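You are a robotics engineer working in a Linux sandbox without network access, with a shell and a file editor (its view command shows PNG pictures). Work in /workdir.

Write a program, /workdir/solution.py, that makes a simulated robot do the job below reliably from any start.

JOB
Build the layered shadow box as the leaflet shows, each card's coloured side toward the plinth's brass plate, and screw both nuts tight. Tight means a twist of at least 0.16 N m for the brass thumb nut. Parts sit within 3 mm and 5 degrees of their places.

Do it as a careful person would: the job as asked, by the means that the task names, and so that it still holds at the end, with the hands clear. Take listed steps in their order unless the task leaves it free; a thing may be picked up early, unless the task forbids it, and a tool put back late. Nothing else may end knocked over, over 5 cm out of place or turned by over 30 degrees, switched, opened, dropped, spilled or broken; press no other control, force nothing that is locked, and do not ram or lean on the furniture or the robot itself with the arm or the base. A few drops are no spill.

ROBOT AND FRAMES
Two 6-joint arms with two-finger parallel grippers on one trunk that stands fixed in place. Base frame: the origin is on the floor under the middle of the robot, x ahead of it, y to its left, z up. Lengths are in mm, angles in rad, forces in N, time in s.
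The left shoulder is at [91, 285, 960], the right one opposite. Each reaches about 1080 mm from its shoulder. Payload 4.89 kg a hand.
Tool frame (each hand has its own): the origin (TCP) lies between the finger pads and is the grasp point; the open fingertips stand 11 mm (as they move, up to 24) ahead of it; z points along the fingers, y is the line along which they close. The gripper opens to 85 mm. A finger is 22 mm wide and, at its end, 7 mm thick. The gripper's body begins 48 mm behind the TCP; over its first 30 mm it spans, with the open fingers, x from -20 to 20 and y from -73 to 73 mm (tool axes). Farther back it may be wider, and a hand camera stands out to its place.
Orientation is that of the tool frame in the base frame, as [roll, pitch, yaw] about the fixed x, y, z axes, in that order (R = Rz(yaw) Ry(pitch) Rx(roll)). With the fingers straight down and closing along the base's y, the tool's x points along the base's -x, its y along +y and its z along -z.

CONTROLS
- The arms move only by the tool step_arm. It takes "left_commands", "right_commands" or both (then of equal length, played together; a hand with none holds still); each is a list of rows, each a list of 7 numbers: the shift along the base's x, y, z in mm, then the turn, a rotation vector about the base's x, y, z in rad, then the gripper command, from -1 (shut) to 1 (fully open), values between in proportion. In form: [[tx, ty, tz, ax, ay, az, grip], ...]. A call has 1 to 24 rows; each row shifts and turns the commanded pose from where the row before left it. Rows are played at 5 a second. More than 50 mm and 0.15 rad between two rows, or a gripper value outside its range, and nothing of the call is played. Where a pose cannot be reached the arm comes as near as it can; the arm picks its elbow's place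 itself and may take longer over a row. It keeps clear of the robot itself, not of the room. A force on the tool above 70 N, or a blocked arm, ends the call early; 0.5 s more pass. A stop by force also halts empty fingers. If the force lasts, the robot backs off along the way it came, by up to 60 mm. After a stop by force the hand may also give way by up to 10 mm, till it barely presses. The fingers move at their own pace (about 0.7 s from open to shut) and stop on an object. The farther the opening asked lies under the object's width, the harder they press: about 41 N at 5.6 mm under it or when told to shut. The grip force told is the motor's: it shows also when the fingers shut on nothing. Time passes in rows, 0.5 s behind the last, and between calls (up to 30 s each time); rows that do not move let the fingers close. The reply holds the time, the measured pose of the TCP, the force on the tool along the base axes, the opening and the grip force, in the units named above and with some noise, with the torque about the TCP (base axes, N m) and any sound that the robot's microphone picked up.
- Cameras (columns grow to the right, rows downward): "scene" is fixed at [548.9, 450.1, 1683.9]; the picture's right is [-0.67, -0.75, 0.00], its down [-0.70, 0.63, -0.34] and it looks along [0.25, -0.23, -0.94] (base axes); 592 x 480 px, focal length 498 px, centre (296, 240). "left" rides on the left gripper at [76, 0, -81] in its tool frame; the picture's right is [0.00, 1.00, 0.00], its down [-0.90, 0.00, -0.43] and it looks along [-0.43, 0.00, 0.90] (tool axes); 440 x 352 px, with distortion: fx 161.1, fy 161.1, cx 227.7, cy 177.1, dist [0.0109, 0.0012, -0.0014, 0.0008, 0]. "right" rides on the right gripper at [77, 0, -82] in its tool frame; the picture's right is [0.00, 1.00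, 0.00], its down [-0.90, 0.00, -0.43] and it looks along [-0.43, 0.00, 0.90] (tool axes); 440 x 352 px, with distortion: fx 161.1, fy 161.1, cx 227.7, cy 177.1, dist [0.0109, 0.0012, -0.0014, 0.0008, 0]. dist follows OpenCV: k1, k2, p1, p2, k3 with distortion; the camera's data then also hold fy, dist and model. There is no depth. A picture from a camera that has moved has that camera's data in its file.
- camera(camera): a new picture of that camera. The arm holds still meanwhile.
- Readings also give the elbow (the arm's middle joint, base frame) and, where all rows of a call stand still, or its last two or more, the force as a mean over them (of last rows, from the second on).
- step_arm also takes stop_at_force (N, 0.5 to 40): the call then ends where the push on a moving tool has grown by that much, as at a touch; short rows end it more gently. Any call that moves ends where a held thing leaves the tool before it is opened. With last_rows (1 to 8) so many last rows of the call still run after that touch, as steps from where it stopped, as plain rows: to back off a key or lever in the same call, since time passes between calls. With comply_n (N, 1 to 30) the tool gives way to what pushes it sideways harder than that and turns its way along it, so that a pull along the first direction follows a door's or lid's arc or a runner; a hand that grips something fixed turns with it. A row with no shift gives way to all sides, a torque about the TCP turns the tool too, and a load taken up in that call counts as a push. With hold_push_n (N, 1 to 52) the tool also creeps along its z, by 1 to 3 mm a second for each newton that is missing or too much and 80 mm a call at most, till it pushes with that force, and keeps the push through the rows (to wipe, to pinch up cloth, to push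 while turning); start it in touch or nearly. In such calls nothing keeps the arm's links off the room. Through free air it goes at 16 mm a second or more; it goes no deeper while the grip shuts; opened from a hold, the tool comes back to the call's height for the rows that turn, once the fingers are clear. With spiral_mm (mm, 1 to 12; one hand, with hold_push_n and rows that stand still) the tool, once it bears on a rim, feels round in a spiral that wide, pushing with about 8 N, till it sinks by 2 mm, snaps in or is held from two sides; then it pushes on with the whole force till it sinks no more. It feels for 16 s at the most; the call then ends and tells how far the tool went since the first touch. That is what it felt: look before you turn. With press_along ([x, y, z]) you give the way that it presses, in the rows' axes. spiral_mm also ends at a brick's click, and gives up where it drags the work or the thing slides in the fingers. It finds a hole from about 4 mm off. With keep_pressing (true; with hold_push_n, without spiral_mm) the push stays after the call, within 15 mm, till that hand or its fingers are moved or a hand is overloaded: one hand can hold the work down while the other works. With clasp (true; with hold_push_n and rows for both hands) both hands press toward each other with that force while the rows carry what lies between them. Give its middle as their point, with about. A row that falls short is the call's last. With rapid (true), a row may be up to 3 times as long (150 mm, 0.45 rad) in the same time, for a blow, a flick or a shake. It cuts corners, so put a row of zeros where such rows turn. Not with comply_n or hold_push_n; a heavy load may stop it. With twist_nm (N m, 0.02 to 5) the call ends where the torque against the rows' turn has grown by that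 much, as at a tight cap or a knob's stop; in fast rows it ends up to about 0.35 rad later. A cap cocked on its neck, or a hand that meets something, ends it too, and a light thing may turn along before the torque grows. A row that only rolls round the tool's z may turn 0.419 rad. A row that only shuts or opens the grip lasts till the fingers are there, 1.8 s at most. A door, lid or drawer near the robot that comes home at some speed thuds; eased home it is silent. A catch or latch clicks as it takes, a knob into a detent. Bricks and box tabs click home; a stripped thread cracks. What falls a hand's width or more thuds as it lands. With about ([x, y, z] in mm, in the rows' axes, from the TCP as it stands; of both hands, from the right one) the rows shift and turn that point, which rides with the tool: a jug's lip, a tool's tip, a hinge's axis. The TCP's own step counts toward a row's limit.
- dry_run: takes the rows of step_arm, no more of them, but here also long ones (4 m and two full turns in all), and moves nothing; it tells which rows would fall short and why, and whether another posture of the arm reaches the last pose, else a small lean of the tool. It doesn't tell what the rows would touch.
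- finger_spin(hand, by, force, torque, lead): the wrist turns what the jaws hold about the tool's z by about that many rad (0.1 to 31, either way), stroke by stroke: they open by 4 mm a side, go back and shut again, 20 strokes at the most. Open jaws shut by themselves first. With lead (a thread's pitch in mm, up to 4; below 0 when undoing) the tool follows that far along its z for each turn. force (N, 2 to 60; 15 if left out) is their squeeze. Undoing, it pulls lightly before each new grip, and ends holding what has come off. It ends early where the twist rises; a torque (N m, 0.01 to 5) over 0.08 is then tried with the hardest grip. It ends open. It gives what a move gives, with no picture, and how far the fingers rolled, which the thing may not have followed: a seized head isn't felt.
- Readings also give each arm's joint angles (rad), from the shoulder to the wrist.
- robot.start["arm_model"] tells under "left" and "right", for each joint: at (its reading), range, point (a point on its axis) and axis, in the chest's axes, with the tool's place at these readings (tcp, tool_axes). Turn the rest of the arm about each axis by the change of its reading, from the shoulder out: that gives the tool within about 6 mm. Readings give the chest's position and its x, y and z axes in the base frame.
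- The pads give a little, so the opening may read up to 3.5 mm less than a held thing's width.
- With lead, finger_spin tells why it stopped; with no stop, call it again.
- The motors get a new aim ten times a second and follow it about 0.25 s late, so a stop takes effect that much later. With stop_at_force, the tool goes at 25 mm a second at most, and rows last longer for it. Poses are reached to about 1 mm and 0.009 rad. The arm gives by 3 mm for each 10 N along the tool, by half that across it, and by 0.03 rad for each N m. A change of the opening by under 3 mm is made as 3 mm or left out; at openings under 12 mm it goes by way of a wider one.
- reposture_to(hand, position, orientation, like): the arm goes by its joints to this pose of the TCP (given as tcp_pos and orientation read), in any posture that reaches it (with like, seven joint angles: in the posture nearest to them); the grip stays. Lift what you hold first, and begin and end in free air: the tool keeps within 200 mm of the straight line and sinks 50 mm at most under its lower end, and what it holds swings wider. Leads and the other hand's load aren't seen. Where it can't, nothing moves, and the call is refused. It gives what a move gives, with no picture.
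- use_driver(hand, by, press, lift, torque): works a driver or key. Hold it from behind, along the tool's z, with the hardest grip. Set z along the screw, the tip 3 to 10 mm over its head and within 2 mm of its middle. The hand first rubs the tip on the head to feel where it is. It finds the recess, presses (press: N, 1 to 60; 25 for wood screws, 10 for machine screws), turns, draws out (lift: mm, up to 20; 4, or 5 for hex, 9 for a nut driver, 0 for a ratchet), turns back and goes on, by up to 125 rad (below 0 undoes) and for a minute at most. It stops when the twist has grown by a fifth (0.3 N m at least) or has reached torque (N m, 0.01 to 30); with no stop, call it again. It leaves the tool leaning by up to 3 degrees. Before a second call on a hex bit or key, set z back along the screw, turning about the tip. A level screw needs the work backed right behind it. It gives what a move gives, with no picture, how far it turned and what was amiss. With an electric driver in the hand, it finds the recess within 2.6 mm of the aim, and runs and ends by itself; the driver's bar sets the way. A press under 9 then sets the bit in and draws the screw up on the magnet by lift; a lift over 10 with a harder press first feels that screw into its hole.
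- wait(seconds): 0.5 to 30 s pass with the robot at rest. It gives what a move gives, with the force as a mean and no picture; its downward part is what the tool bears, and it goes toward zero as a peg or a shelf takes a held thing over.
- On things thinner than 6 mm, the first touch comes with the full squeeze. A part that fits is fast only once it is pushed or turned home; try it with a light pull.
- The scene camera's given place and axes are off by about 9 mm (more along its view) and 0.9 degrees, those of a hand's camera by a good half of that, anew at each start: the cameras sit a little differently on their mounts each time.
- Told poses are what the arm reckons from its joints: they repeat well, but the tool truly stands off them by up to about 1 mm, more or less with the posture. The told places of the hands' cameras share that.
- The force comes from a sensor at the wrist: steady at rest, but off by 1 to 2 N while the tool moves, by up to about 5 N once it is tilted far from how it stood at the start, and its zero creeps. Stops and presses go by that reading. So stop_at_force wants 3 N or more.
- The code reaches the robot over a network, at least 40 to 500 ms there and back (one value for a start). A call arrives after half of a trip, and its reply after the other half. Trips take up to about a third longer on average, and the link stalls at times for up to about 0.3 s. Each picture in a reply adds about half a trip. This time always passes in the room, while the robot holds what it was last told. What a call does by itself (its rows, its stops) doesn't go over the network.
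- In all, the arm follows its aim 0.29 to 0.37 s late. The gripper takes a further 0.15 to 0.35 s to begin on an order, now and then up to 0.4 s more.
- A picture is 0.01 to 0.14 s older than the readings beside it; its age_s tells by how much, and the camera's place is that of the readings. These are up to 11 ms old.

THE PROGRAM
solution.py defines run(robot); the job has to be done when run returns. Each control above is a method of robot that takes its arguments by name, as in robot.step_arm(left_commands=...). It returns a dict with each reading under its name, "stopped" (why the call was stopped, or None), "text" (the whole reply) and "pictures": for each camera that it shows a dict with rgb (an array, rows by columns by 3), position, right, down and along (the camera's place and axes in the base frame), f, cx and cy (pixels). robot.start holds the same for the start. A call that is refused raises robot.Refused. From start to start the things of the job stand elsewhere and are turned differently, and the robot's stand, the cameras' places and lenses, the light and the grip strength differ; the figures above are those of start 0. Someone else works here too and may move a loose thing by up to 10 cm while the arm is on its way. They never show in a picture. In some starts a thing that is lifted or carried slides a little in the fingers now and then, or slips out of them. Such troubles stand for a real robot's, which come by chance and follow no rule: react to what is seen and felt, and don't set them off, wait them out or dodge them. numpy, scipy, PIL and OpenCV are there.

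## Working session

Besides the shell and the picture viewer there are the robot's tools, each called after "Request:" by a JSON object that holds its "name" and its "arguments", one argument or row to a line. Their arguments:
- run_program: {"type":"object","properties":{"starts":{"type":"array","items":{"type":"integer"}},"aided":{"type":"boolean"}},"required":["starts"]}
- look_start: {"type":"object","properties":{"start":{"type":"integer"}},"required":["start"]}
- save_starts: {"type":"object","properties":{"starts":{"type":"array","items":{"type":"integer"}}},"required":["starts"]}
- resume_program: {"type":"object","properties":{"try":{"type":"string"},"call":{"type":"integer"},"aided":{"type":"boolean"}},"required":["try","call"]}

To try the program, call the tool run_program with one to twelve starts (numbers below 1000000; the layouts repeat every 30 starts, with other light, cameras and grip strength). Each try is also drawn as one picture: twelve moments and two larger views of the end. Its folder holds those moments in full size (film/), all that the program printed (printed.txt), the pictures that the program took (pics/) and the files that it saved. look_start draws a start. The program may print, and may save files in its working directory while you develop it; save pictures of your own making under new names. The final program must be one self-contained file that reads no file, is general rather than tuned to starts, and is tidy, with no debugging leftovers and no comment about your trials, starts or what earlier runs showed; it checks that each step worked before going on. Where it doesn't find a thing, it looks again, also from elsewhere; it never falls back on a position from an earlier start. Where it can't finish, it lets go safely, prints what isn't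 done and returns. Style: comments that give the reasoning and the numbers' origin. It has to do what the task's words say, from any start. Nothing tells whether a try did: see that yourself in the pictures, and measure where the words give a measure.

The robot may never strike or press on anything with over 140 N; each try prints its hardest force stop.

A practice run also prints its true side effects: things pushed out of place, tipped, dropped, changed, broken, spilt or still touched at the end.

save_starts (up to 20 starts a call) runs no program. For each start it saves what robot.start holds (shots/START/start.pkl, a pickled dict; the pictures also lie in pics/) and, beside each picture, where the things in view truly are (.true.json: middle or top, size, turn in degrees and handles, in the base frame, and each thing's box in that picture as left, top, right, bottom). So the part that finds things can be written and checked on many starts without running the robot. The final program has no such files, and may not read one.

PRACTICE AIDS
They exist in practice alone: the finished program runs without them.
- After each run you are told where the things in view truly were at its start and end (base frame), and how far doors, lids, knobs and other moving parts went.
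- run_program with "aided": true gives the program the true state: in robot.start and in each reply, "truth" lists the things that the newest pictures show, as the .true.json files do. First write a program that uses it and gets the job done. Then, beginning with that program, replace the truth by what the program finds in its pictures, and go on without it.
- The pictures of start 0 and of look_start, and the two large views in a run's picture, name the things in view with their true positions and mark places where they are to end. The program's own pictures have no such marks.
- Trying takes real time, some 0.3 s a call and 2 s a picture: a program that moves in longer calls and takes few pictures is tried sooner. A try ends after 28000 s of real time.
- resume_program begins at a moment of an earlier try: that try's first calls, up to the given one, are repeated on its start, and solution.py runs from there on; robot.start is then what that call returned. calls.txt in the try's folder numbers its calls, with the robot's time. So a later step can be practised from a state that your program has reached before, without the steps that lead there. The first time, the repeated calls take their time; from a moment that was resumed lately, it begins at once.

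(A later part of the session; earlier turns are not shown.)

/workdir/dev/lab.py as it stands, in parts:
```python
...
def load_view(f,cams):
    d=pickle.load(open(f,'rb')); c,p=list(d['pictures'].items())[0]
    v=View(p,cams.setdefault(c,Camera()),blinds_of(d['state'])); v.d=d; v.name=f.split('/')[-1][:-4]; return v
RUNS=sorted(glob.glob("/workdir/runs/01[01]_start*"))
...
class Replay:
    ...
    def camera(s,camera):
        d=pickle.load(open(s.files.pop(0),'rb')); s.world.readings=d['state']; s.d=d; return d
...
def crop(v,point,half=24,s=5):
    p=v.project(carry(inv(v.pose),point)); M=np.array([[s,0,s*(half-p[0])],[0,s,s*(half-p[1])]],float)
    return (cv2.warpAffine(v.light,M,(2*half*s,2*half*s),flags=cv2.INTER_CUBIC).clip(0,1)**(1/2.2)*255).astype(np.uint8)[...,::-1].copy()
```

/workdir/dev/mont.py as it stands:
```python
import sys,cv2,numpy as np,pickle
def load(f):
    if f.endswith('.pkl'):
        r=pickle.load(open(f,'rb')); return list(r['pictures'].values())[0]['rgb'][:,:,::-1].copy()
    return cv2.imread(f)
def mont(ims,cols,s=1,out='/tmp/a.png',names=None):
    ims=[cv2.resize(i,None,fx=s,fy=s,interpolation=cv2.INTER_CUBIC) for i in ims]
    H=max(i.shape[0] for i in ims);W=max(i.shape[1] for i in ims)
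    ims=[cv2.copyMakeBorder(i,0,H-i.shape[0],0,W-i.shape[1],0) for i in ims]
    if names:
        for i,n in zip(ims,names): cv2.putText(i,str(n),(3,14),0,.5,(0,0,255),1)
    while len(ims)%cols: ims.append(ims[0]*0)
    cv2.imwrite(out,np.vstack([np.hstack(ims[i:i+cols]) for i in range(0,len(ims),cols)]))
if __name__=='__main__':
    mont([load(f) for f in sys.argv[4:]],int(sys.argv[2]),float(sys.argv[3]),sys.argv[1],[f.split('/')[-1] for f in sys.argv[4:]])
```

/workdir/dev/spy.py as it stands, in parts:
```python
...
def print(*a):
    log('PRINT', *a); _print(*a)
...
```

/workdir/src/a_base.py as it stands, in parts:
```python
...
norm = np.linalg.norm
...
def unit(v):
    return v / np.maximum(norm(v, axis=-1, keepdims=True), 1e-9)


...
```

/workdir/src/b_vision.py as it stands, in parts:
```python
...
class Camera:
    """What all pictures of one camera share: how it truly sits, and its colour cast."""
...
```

```bash
cd /workdir; cat dev/spy.py dev/lab.py dev/build.sh dev/par.sh; cat /tmp/t8.py
```

```text
# ---- development only: logging and picture saving
import pickle, time
_print = print
def log(*a):
    with open('log.txt', 'a') as f: _print(*a, file=f)
def print(*a):
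    log('PRINT', *a); _print(*a)
np.set_printoptions(precision=1, suppress=True, linewidth=200)
_NAMES = {'yellow':'yellow card','pink':'pink card','purple':'purple card','blue':'blue card','green':'green card','black':'black card','pane':'clear pane'}
def _tname(t):
    for k in ('plinth','wall','roof','nut'):
        if k in t['name']: return k
    for k in _NAMES:
        if k in t['name']: return _NAMES[k]
_truth = []
def _vs(th):
    h = {'plinth':141,'wall':101,'card':100,'roof':38,'nut':15}.get(th.kind, 0); mid = carry(th.pose, (0, 0, h / 2))
    s = f"{th.name} {mid} yaw {yaw_of(th.pose):.1f} tilt {tilt_of(th.pose):.1f}"
    c = [t for t in _truth if _tname(t) == th.name]
    if c:
        t = min(c, key=lambda t: norm(t['centre'] - mid)); s += f" | err {mid - t['centre']} yaw {t['yaw']} tilt {t['tilt']}"
    return s
_look = Sight.look
_count = [0]
def look(self, hand='left'):
    import inspect
    w = self.world; rb = w.robot; tag = [f.function for f in inspect.stack()[1:7] if f.function not in ('look_from', 'look_at', 'wrapped', '<listcomp>', '<lambda>')][0]
    class R:
        def camera(s, camera):
            s.r = rb.camera(camera=camera); return s.r
    w.robot = R()
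    try: v = _look(self, hand); r = w.robot.r
    finally: w.robot = rb
    d = dict(r); d['state'] = {k: x for k, x in w.readings.items() if k not in ('pictures', 'text', 'truth')}
    d['things'] = [(t.name, t.kind, t.pose.copy()) for t in w.things]; d['load'] = w.things.index(w.left.load) if w.left.load else None; d['hold'] = w.left.hold
    d['built'] = {w.things.index(t): s for t, s in w.built.items()}; d['cameras'] = {k: (c.pose, c.white) for k, c in self.cameras.items()}
    pickle.dump(d, open(f'{_count[0]:03d}_{tag}_{hand}.pkl', 'wb')); v.number = _count[0]; _count[0] += 1
    _truth[:] = r.get('truth', [])
    return v
Sight.look = look
def _wrap(cls, name, before=False):
    f = getattr(cls, name, None)
    if f is None: return
    def wrapped(self, *a, **k):
        w = self.world; t0 = time.time(); out = 'raised'
        th = next((x for x in a if isinstance(x, Thing)), None) or next((x.part for x in a if isinstance(x, Grasps)), None) or w.left.load
        try:
            out = f(self, *a, **k); return out
        finally:
            o = round(out, 1) if isinstance(out, float) else (out[0][-22:], round(out[1], 1)) if isinstance(out, tuple) else out if isinstance(out, (bool, np.bool_, str)) else ''
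            log(f"t={w.readings['t']:.0f} #{_count[0]-1} {name} {o} {_vs(th) if th else ''} sup {getattr(self,'last',0):.2f} ({time.time()-t0:.0f}s)")
    setattr(cls, name, wrapped)
_support = Sight.support
def support(self, things, views):
    self.last = _support(self, things, views); return self.last
Sight.support = support
for _n in ('match', 'calibrate', 'confirm', 'check_load', 'height_over_seat', 'find_again', 'watch'): _wrap(Sight, _n)
for _n in ('feel_for_rod', 'stage_nut', 'press_home', 'spin'): _wrap(Job, _n)
_take = Arm.take
_seen = {}
def take(self, reply):
    if reply.get('stopped') and 'torque asked' not in reply['stopped']: log(f"   t={reply['t']} stopped: {reply['stopped'][:90]} tcp {np.array(reply[self.hand + '_tcp_pos'])}")
    return _take(self, reply)
Arm.take = take
"""offline lab: loads the sources and saved pictures with truth"""
import sys,glob,pickle,time,os,numpy as np,cv2
sys.path.insert(0,'/workdir/dev')
from mont import mont
np.set_printoptions(precision=2,suppress=True,linewidth=200)
for _f in ('a_base','b_vision','b_sight','c_job'): exec(compile(open(f'/workdir/src/{_f}.py').read(),_f,'exec'))
if not hasattr(Thing,'outline'): Thing.outline=property(lambda s:OUTLINES[s.name])
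NAMES={'yellow':'yellow card','pink':'pink card','purple':'purple card','blue':'blue card','green':'green card','black':'black card','pane':'clear pane'}
HH={'plinth':141,'wall':101,'card':100,'roof':38,'nut':15}
def t_kind(t):
    n=t['name']
    for k in ('plinth','wall','roof','nut'):
        if k in n: return k,k
    for k in NAMES:
        if k in n: return 'card',NAMES[k]
    return None,None
def t_pose(t):
    k,_=t_kind(t); h=HH[k]; R=turn(Z,t['yaw']); c=np.array(t['centre'],float)
    if k=='nut' and t['tilt']>3: R=turn(X,-t['tilt']) if t['tilt']>80 and c[1]>515 else turn(Y,-t['tilt'])
    P=shift(c)@R@shift(0,0,-h/2)
    for z in (749,740,769,870,878):
        if t['tilt']<=3 and abs(P[2,3]-z)<1.1: P[2,3]=z
    return P
def tool_pose(st,h):
    P=shift(st[h+'_tcp_pos']); P[:3,:3]=Rotation.from_euler('xyz',st[h+'_orientation']).as_matrix(); return P
def blinds_of(st):
    return Boxes.join([gripper_boxes(st[h+'_opening']).at(tool_pose(st,h)) for h in('left','right')])
def load_view(f,cams):
    d=pickle.load(open(f,'rb')); c,p=list(d['pictures'].items())[0]
    v=View(p,cams.setdefault(c,Camera()),blinds_of(d['state'])); v.d=d; v.name=f.split('/')[-1][:-4]; return v
RUNS=sorted(glob.glob("/workdir/runs/01[01]_start*"))
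def true_things(views):
    T={}
    for v in views:
        for t in v.d['truth']:
            k,n=t_kind(t)
            if k and not any(x.name==n and norm(x.place-t_pose(t)[:3,3])<8 for x in T.values()): T[len(T)]=Thing(n,k,t_pose(t))
    T=list(T.values()); y=[t for t in T if 'yellow' in t.name][0]; B=shift(y.place[0],y.place[1]-182,749)
    T+=[Thing('board','board',B)]+[Thing('holder','holder',B@shift(x,yy,0)@turn(Z,-90)) for x,yy in((-70,182),(0,182),(70,182),(140,182),(5,-182),(72,-182),(140,-182))]
    return T+[Thing('table','table',B@shift(0,0,-9)),Thing('leaflet','leaflet',B@shift(188.5,0,-9)@turn(Y,-60))]
def draw(v,things,s=3,others=(),reach=2):
    im=cv2.resize((v.light**(1/2.2)*255).astype(np.uint8)[...,::-1],None,fx=s,fy=s,interpolation=cv2.INTER_CUBIC).copy()
    for t in things:
        e=v.edges(OUTLINES[t.name],t.pose[None],Boxes.join([o.boxes for o in (*things,*others) if o is not t])); seen=e.seen
        if not len(seen): continue
        o,c=v.offsets(e,reach)
        for p,oo,cc in zip(v.project(seen),o,c):
            cv2.circle(im,tuple(np.round(((p+.5)*s-.5)*4).astype(int).tolist()),4,(0,255,0) if abs(oo)<.6 and cc>.1 else (0,0,255),-1,cv2.LINE_AA,2)
    return im
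def twist_of(P): return np.r_[P[:3,3],Rotation.from_matrix(P[:3,:3]).as_rotvec(degrees=True)]
class Replay:
    """stands in for the robot: hands out the saved pictures in order"""
    def __init__(s,files): s.files=list(files); s.start=None
    def camera(s,camera):
        d=pickle.load(open(s.files.pop(0),'rb')); s.world.readings=d['state']; s.d=d; return d
def replay_sight(files):
    rb=Replay(files); w=World(rb); rb.world=w; S=Sight(w); w.left.travel=lambda *a:None; return S
def err(x,T,up=None):
    c=[t for t in T if t.name==x.name]
    if not c: return None
    up=up or (0,0,{'card':100,'nut':10}.get(x.kind,0)); t=min(c,key=lambda t:norm(t.place-x.place))
    sp=between(t.pose,x.pose)[1]
    if x.kind=='nut': sp=np.degrees(np.cross(t.pose[:3,2],x.pose[:3,2]))+(t.pose[:3,2]@x.pose[:3,2]<0)*180
    elif x.kind in('roof','holder') or 'pane' in x.name: sp=min((between(t.pose,x.pose@h)[1] for h in HALF_TURNS[::3]),key=norm)
    return np.r_[carry(x.pose,up)-carry(t.pose,up),sp]
def load_case(f):
    """a view of a spied run with the cameras and things as they were"""
    d=pickle.load(open(f,'rb')); c,p=list(d['pictures'].items())[0]; cam=Camera(); cam.pose,cam.white=d['cameras'][c]
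    v=View(p,cam,blinds_of(d['state'])); v.d=d; v.name=f.split('/')[-1][:-4]; return v
def sight_of(v):
    S=replay_sight([]); w=S.world; d=v.d; w.readings=d['state']; w.things=[Thing(*t) for t in d['things']]; w.built={w.things[i]:s for i,s in d['built'].items()}
    for k,(p,wh) in d['cameras'].items(): S.cameras[k].pose,S.cameras[k].white=p,wh
    return S
def truth_things(v): return [Thing(t_kind(t)[1],t_kind(t)[0],t_pose(t)) for t in v.d['truth'] if t_kind(t)[0]]
def crop(v,point,half=24,s=5):
    p=v.project(carry(inv(v.pose),point)); M=np.array([[s,0,s*(half-p[0])],[0,s,s*(half-p[1])]],float)
    return (cv2.warpAffine(v.light,M,(2*half*s,2*half*s),flags=cv2.INTER_CUBIC).clip(0,1)**(1/2.2)*255).astype(np.uint8)[...,::-1].copy()
#!/bin/bash
# dev/build.sh [extra files]: writes solution.py
cd /workdir; cat src/a_base.py src/b_vision.py src/b_sight.py src/c_job.py "$@" > solution.py; python -m py_compile solution.py && wc -l solution.py
#!/bin/bash
# runs a script twice (halves 0 and 1) in parallel
export OMP_NUM_THREADS=1 OPENBLAS_NUM_THREADS=1
s=$1; shift
python $s 0 "$@" > /tmp/o0 2>&1 & python $s 1 "$@" > /tmp/o1 2>&1; wait; cat /tmp/o0 /tmp/o1
# offline test of confirm / check_load / seated on the aided runs
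exec(open('/workdir/dev/lab.py').read())
half=int(sys.argv[1]); only=sys.argv[2:] 
CAL='/tmp/selfcal%d.pkl'%half; cal=pickle.load(open(CAL,'rb')) if os.path.exists(CAL) else {}
rng=np.random.default_rng(1); out=[]
_sup=Sight.support
def sup(s,t,v):
    r=_sup(s,t,v); s.sups.append(r); return r
Sight.support=sup
for run in RUNS[half::2]:
    files=sorted(glob.glob(run+'/*.pkl')); S=replay_sight(files[:6]); w=S.world; S.sups=[]
    if run not in cal:
        S.calibrate(); cal[run]=(S.cameras['left'].pose,S.cameras['left'].white); pickle.dump(cal,open(CAL,'wb'))
    S.cameras['left'].pose,S.cameras['left'].white=cal[run]; watched=False; w.right.travel=lambda *a:None
    for i,f in enumerate(files):
        tag=f.split('/')[-1][4:-4].split('_')
        if tag[0] not in('confirm','hover','seated') or tag[-1]=='right' or (only and tag[0] not in only): continue
        d=pickle.load(open(f,'rb')); w.readings=d['state']; w.things=[Thing(*t) for t in d['things']]; w.built={}; w.left.load=None
        T=[Thing(t_kind(t)[1],t_kind(t)[0],t_pose(t)) for t in d['truth'] if t_kind(t)[0]]
        pl=w.one('plinth'); tcp=w.left.pose[:3,3]
        part=min(w.all(tag[1]),key=lambda t:norm(carry(t.pose,(0,0,HH[t.kind]))-tcp)+(tag[1]=='card')*5*abs((inv(t.pose)@w.left.pose)[1,3]))
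        for t in w.things:
            r=inv(pl.pose)@t.pose
            if t.kind in('wall','card','roof','nut') and abs(r[0,3])<80 and abs(r[1,3])<50 and r[2,3]>15 and not(tag[0]=='hover' and t is part): w.built[t]=r
        w.robot.files=[f]; S.sups=[]
        if tag[0]=='hover':
            w.left.load=part; w.left.hold=d['hold']
            if tag[1]=='card':
                if not watched:
                    w.robot.files=[files[i+1]]; S.watch(); watched=True; out.append(('watch',run[-2:],'',np.array(S.sups[:5]),twist_of(S.cameras['right'].pose))); S.sups=[]
                w.robot.files=[f,files[i+1]]
        if tag[0]!='confirm' or part in w.built: w.put(pl,pl.pose@nudge(rng.normal(size=6)*STANDING*1.5))
        else: part.pose=part.pose@nudge(rng.normal(size=6)*STANDING*(1,.3 if part.kind=='card' else 1,0,0,0,.3))
        t0=time.time()
        if tag[0]=='confirm': r=S.confirm(part)
        elif tag[0]=='hover': r=S.check_load()
        else:
            S.views_of=lambda p:[S.look()]; r=S.height_over_seat(part); del S.views_of; part.pose=S.seen
        out.append((tag[0]+' '+part.name,run[-2:],f.split('/')[-1][:3],np.array(S.sups),err(part,T,(0,0,HH[part.kind]/2)),err(pl,T),r,time.time()-t0))
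pickle.dump(out,open('/tmp/t8_%d.pkl'%half,'wb'))
```

```bash
cd /workdir
ls runs/013_start63 | head -60; cat runs/013_start63/log.txt | head -40; ls runs/011_start31 | head -100 | tr '\n' ' '
```

```text
000_calibrate_left.pkl
001_calibrate_left.pkl
002_calibrate_left.pkl
003_calibrate_left.pkl
004_calibrate_left.pkl
005_calibrate_left.pkl
006_hunt_left.pkl
007_hunt_left.pkl
008_hunt_left.pkl
009_hunt_left.pkl
calls.txt
film
film.png
log.txt
pics
printed.txt
solution.py
t=29 #5 calibrate   sup 0.83 (28s)
t=29 #5 match True roof [693.1 254.6 768. ] yaw 90.0 tilt 0.0 | err [-0.9 -0.4  0. ] yaw -90.0 tilt 0 sup 0.66 (8s)
t=29 #5 match True plinth [854.6 254.6 819.5] yaw 90.1 tilt 0.0 | err [-0.4 -0.4 -0.5] yaw -90.0 tilt 0 sup 0.65 (6s)
t=29 #5 match True wall [658.2  72.5 799.5] yaw -0.0 tilt 0.0 | err [-0.8 -0.5  0.5] yaw 0.0 tilt 0 sup 0.65 (5s)
t=29 #5 match True wall [718.4  71.9 799.5] yaw -180.0 tilt 0.0 | err [-0.6 -1.1  0.5] yaw 180.0 tilt 0 sup 0.55 (5s)
t=29 #5 match False nut [658.8 563.2 751.9] yaw 19.0 tilt 129.6 | err [3.8 4.2 4.9] yaw -111.0 tilt 0 sup 0.28 (3s)
t=65 #6 match False nut [654.9 562.5 754. ] yaw -113.3 tilt 143.4 | err [-0.1  3.5  7. ] yaw -111.0 tilt 0 sup 0.26 (3s)
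t=65 #6 match False nut [656.6 564.7 751.6] yaw -167.2 tilt 158.3 | err [1.6 5.7 4.6] yaw -111.0 tilt 0 sup 0.26 (3s)
t=65 #6 match False nut [651.5 562.7 751.6] yaw 9.7 tilt 150.3 | err [-3.5  3.7  4.6] yaw -111.0 tilt 0 sup 0.27 (3s)
t=88 #7 match False nut [658.6 564.2 753.8] yaw -178.5 tilt 134.0 | err [3.6 5.2 6.8] yaw -111.0 tilt 0 sup 0.27 (2s)
t=100 #8 match False nut [657.2 565.5 751.2] yaw 1.3 tilt 136.3 | err [2.2 6.5 4.2] yaw -111.0 tilt 0 sup 0.26 (3s)
t=100 #8 match False nut [658.5 562.6 751.1] yaw -92.6 tilt 138.6 | err [3.5 3.6 4.1] yaw -111.0 tilt 0 sup 0.25 (4s)
t=118 #9 match False nut [649.2 561.  750.7] yaw 149.5 tilt 153.1 | err [-5.8  2.   3.7] yaw -111.0 tilt 0 sup 0.29 (3s)
t=118 #9 match False nut [649.5 562.7 749.7] yaw -15.0 tilt 160.3 | err [-5.5  3.7  2.7] yaw -111.0 tilt 0 sup 0.28 (3s)
t=118 #9 match False nut [649.2 563.3 750.2] yaw 16.3 tilt 157.7 | err [-5.8  4.3  3.2] yaw -111.0 tilt 0 sup 0.28 (3s)
PRINT Stopped, because the nut is nowhere to be seen. Not fitted: all parts.
000_over_left.pkl 001_survey_left.pkl 002_survey_left.pkl 003_survey_left.pkl 004_survey_left.pkl 005_survey_left.pkl 006_confirm_wall_left.pkl 007_hover_wall_left.pkl 008_seated_wall_left.pkl 009_confirm_wall_left.pkl 010_hover_wall_left.pkl 011_seated_wall_left.pkl 012_confirm_card_left.pkl 013_hover_card_left.pkl 014_hover_card_right.pkl 015_seated_card_left.pkl 016_confirm_card_left.pkl 017_hover_card_left.pkl 018_hover_card_right.pkl 019_seated_card_left.pkl 020_confirm_card_left.pkl 021_hover_card_left.pkl 022_hover_card_right.pkl 023_seated_card_left.pkl 024_confirm_card_left.pkl 025_hover_card_left.pkl 026_hover_card_right.pkl 027_seated_card_left.pkl 028_confirm_card_left.pkl 029_hover_card_left.pkl 030_hover_card_right.pkl 031_seated_card_left.pkl 032_confirm_card_left.pkl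 033_hover_card_left.pkl 034_hover_card_right.pkl 035_seated_card_left.pkl 036_confirm_card_left.pkl 037_hover_card_left.pkl 038_hover_card_right.pkl 039_seated_card_left.pkl 040_confirm_roof_left.pkl 041_hover_roof_left.pkl 042_seated_roof_left.pkl 043_again_nut_left.pkl 044_again_nut_left.pkl 045_confirm_nut_left.pkl 046_again_nut_left.pkl 047_confirm_nut_left.pkl 048_again_nut_left.pkl 049_confirm_nut_left.pkl 050_hover_nut_left.pkl 051_seated_nut_left.pkl 052_confirm_nut_left.pkl 053_again_nut_left.pkl 054_confirm_nut_left.pkl 055_again_nut_left.pkl 056_confirm_nut_left.pkl 057_again_nut_left.pkl 058_confirm_nut_left.pkl 059_again_nut_left.pkl calls.txt film film.png log.txt pics printed.txt solution.py 
```

```bash
cd /workdir; cat > /tmp/n1.py <<'E'
exec(open('/workdir/dev/lab.py').read())
cal={}
for h in (0,1): cal.update(pickle.load(open('/tmp/selfcal%d.pkl'%h,'rb')))
ims=[]
for run in RUNS[:14]:
    cams={'left':Camera()}; cams['left'].pose,cams['left'].white=cal[run]
    got=[]
    for f in sorted(glob.glob(run+'/*left.pkl')):
        d=pickle.load(open(f,'rb')); p=d['pictures']['left']
        for t in d['truth']:
            if 'nut' in t['name']:
                r=np.array(t['centre'])-p['position']
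                if norm(r)<200 and unit(r)@p['along']>0.75: got.append((f,t))
    for f,t in got[::max(1,len(got)//3)][:3]:
        v=load_view(f,cams); c=crop(v,np.array(t['centre'],float),24,3)
        col=c[...,::-1]/255/v.camera.white
        b=(col[...,1]-col[...,2])/(col[...,1]+col[...,2]+.05)
        m=cv2.applyColorMap((b.clip(0,.5)*510).astype(np.uint8),cv2.COLORMAP_JET)
        ims.append(np.vstack([c,m]))
print(len(ims))
rows=[np.hstack(ims[i:i+10]) for i in range(0,len(ims)-9,10)]
cv2.imwrite('/tmp/n1.png',np.vstack(rows))
E
python /tmp/n1.py
```

```text
33
```

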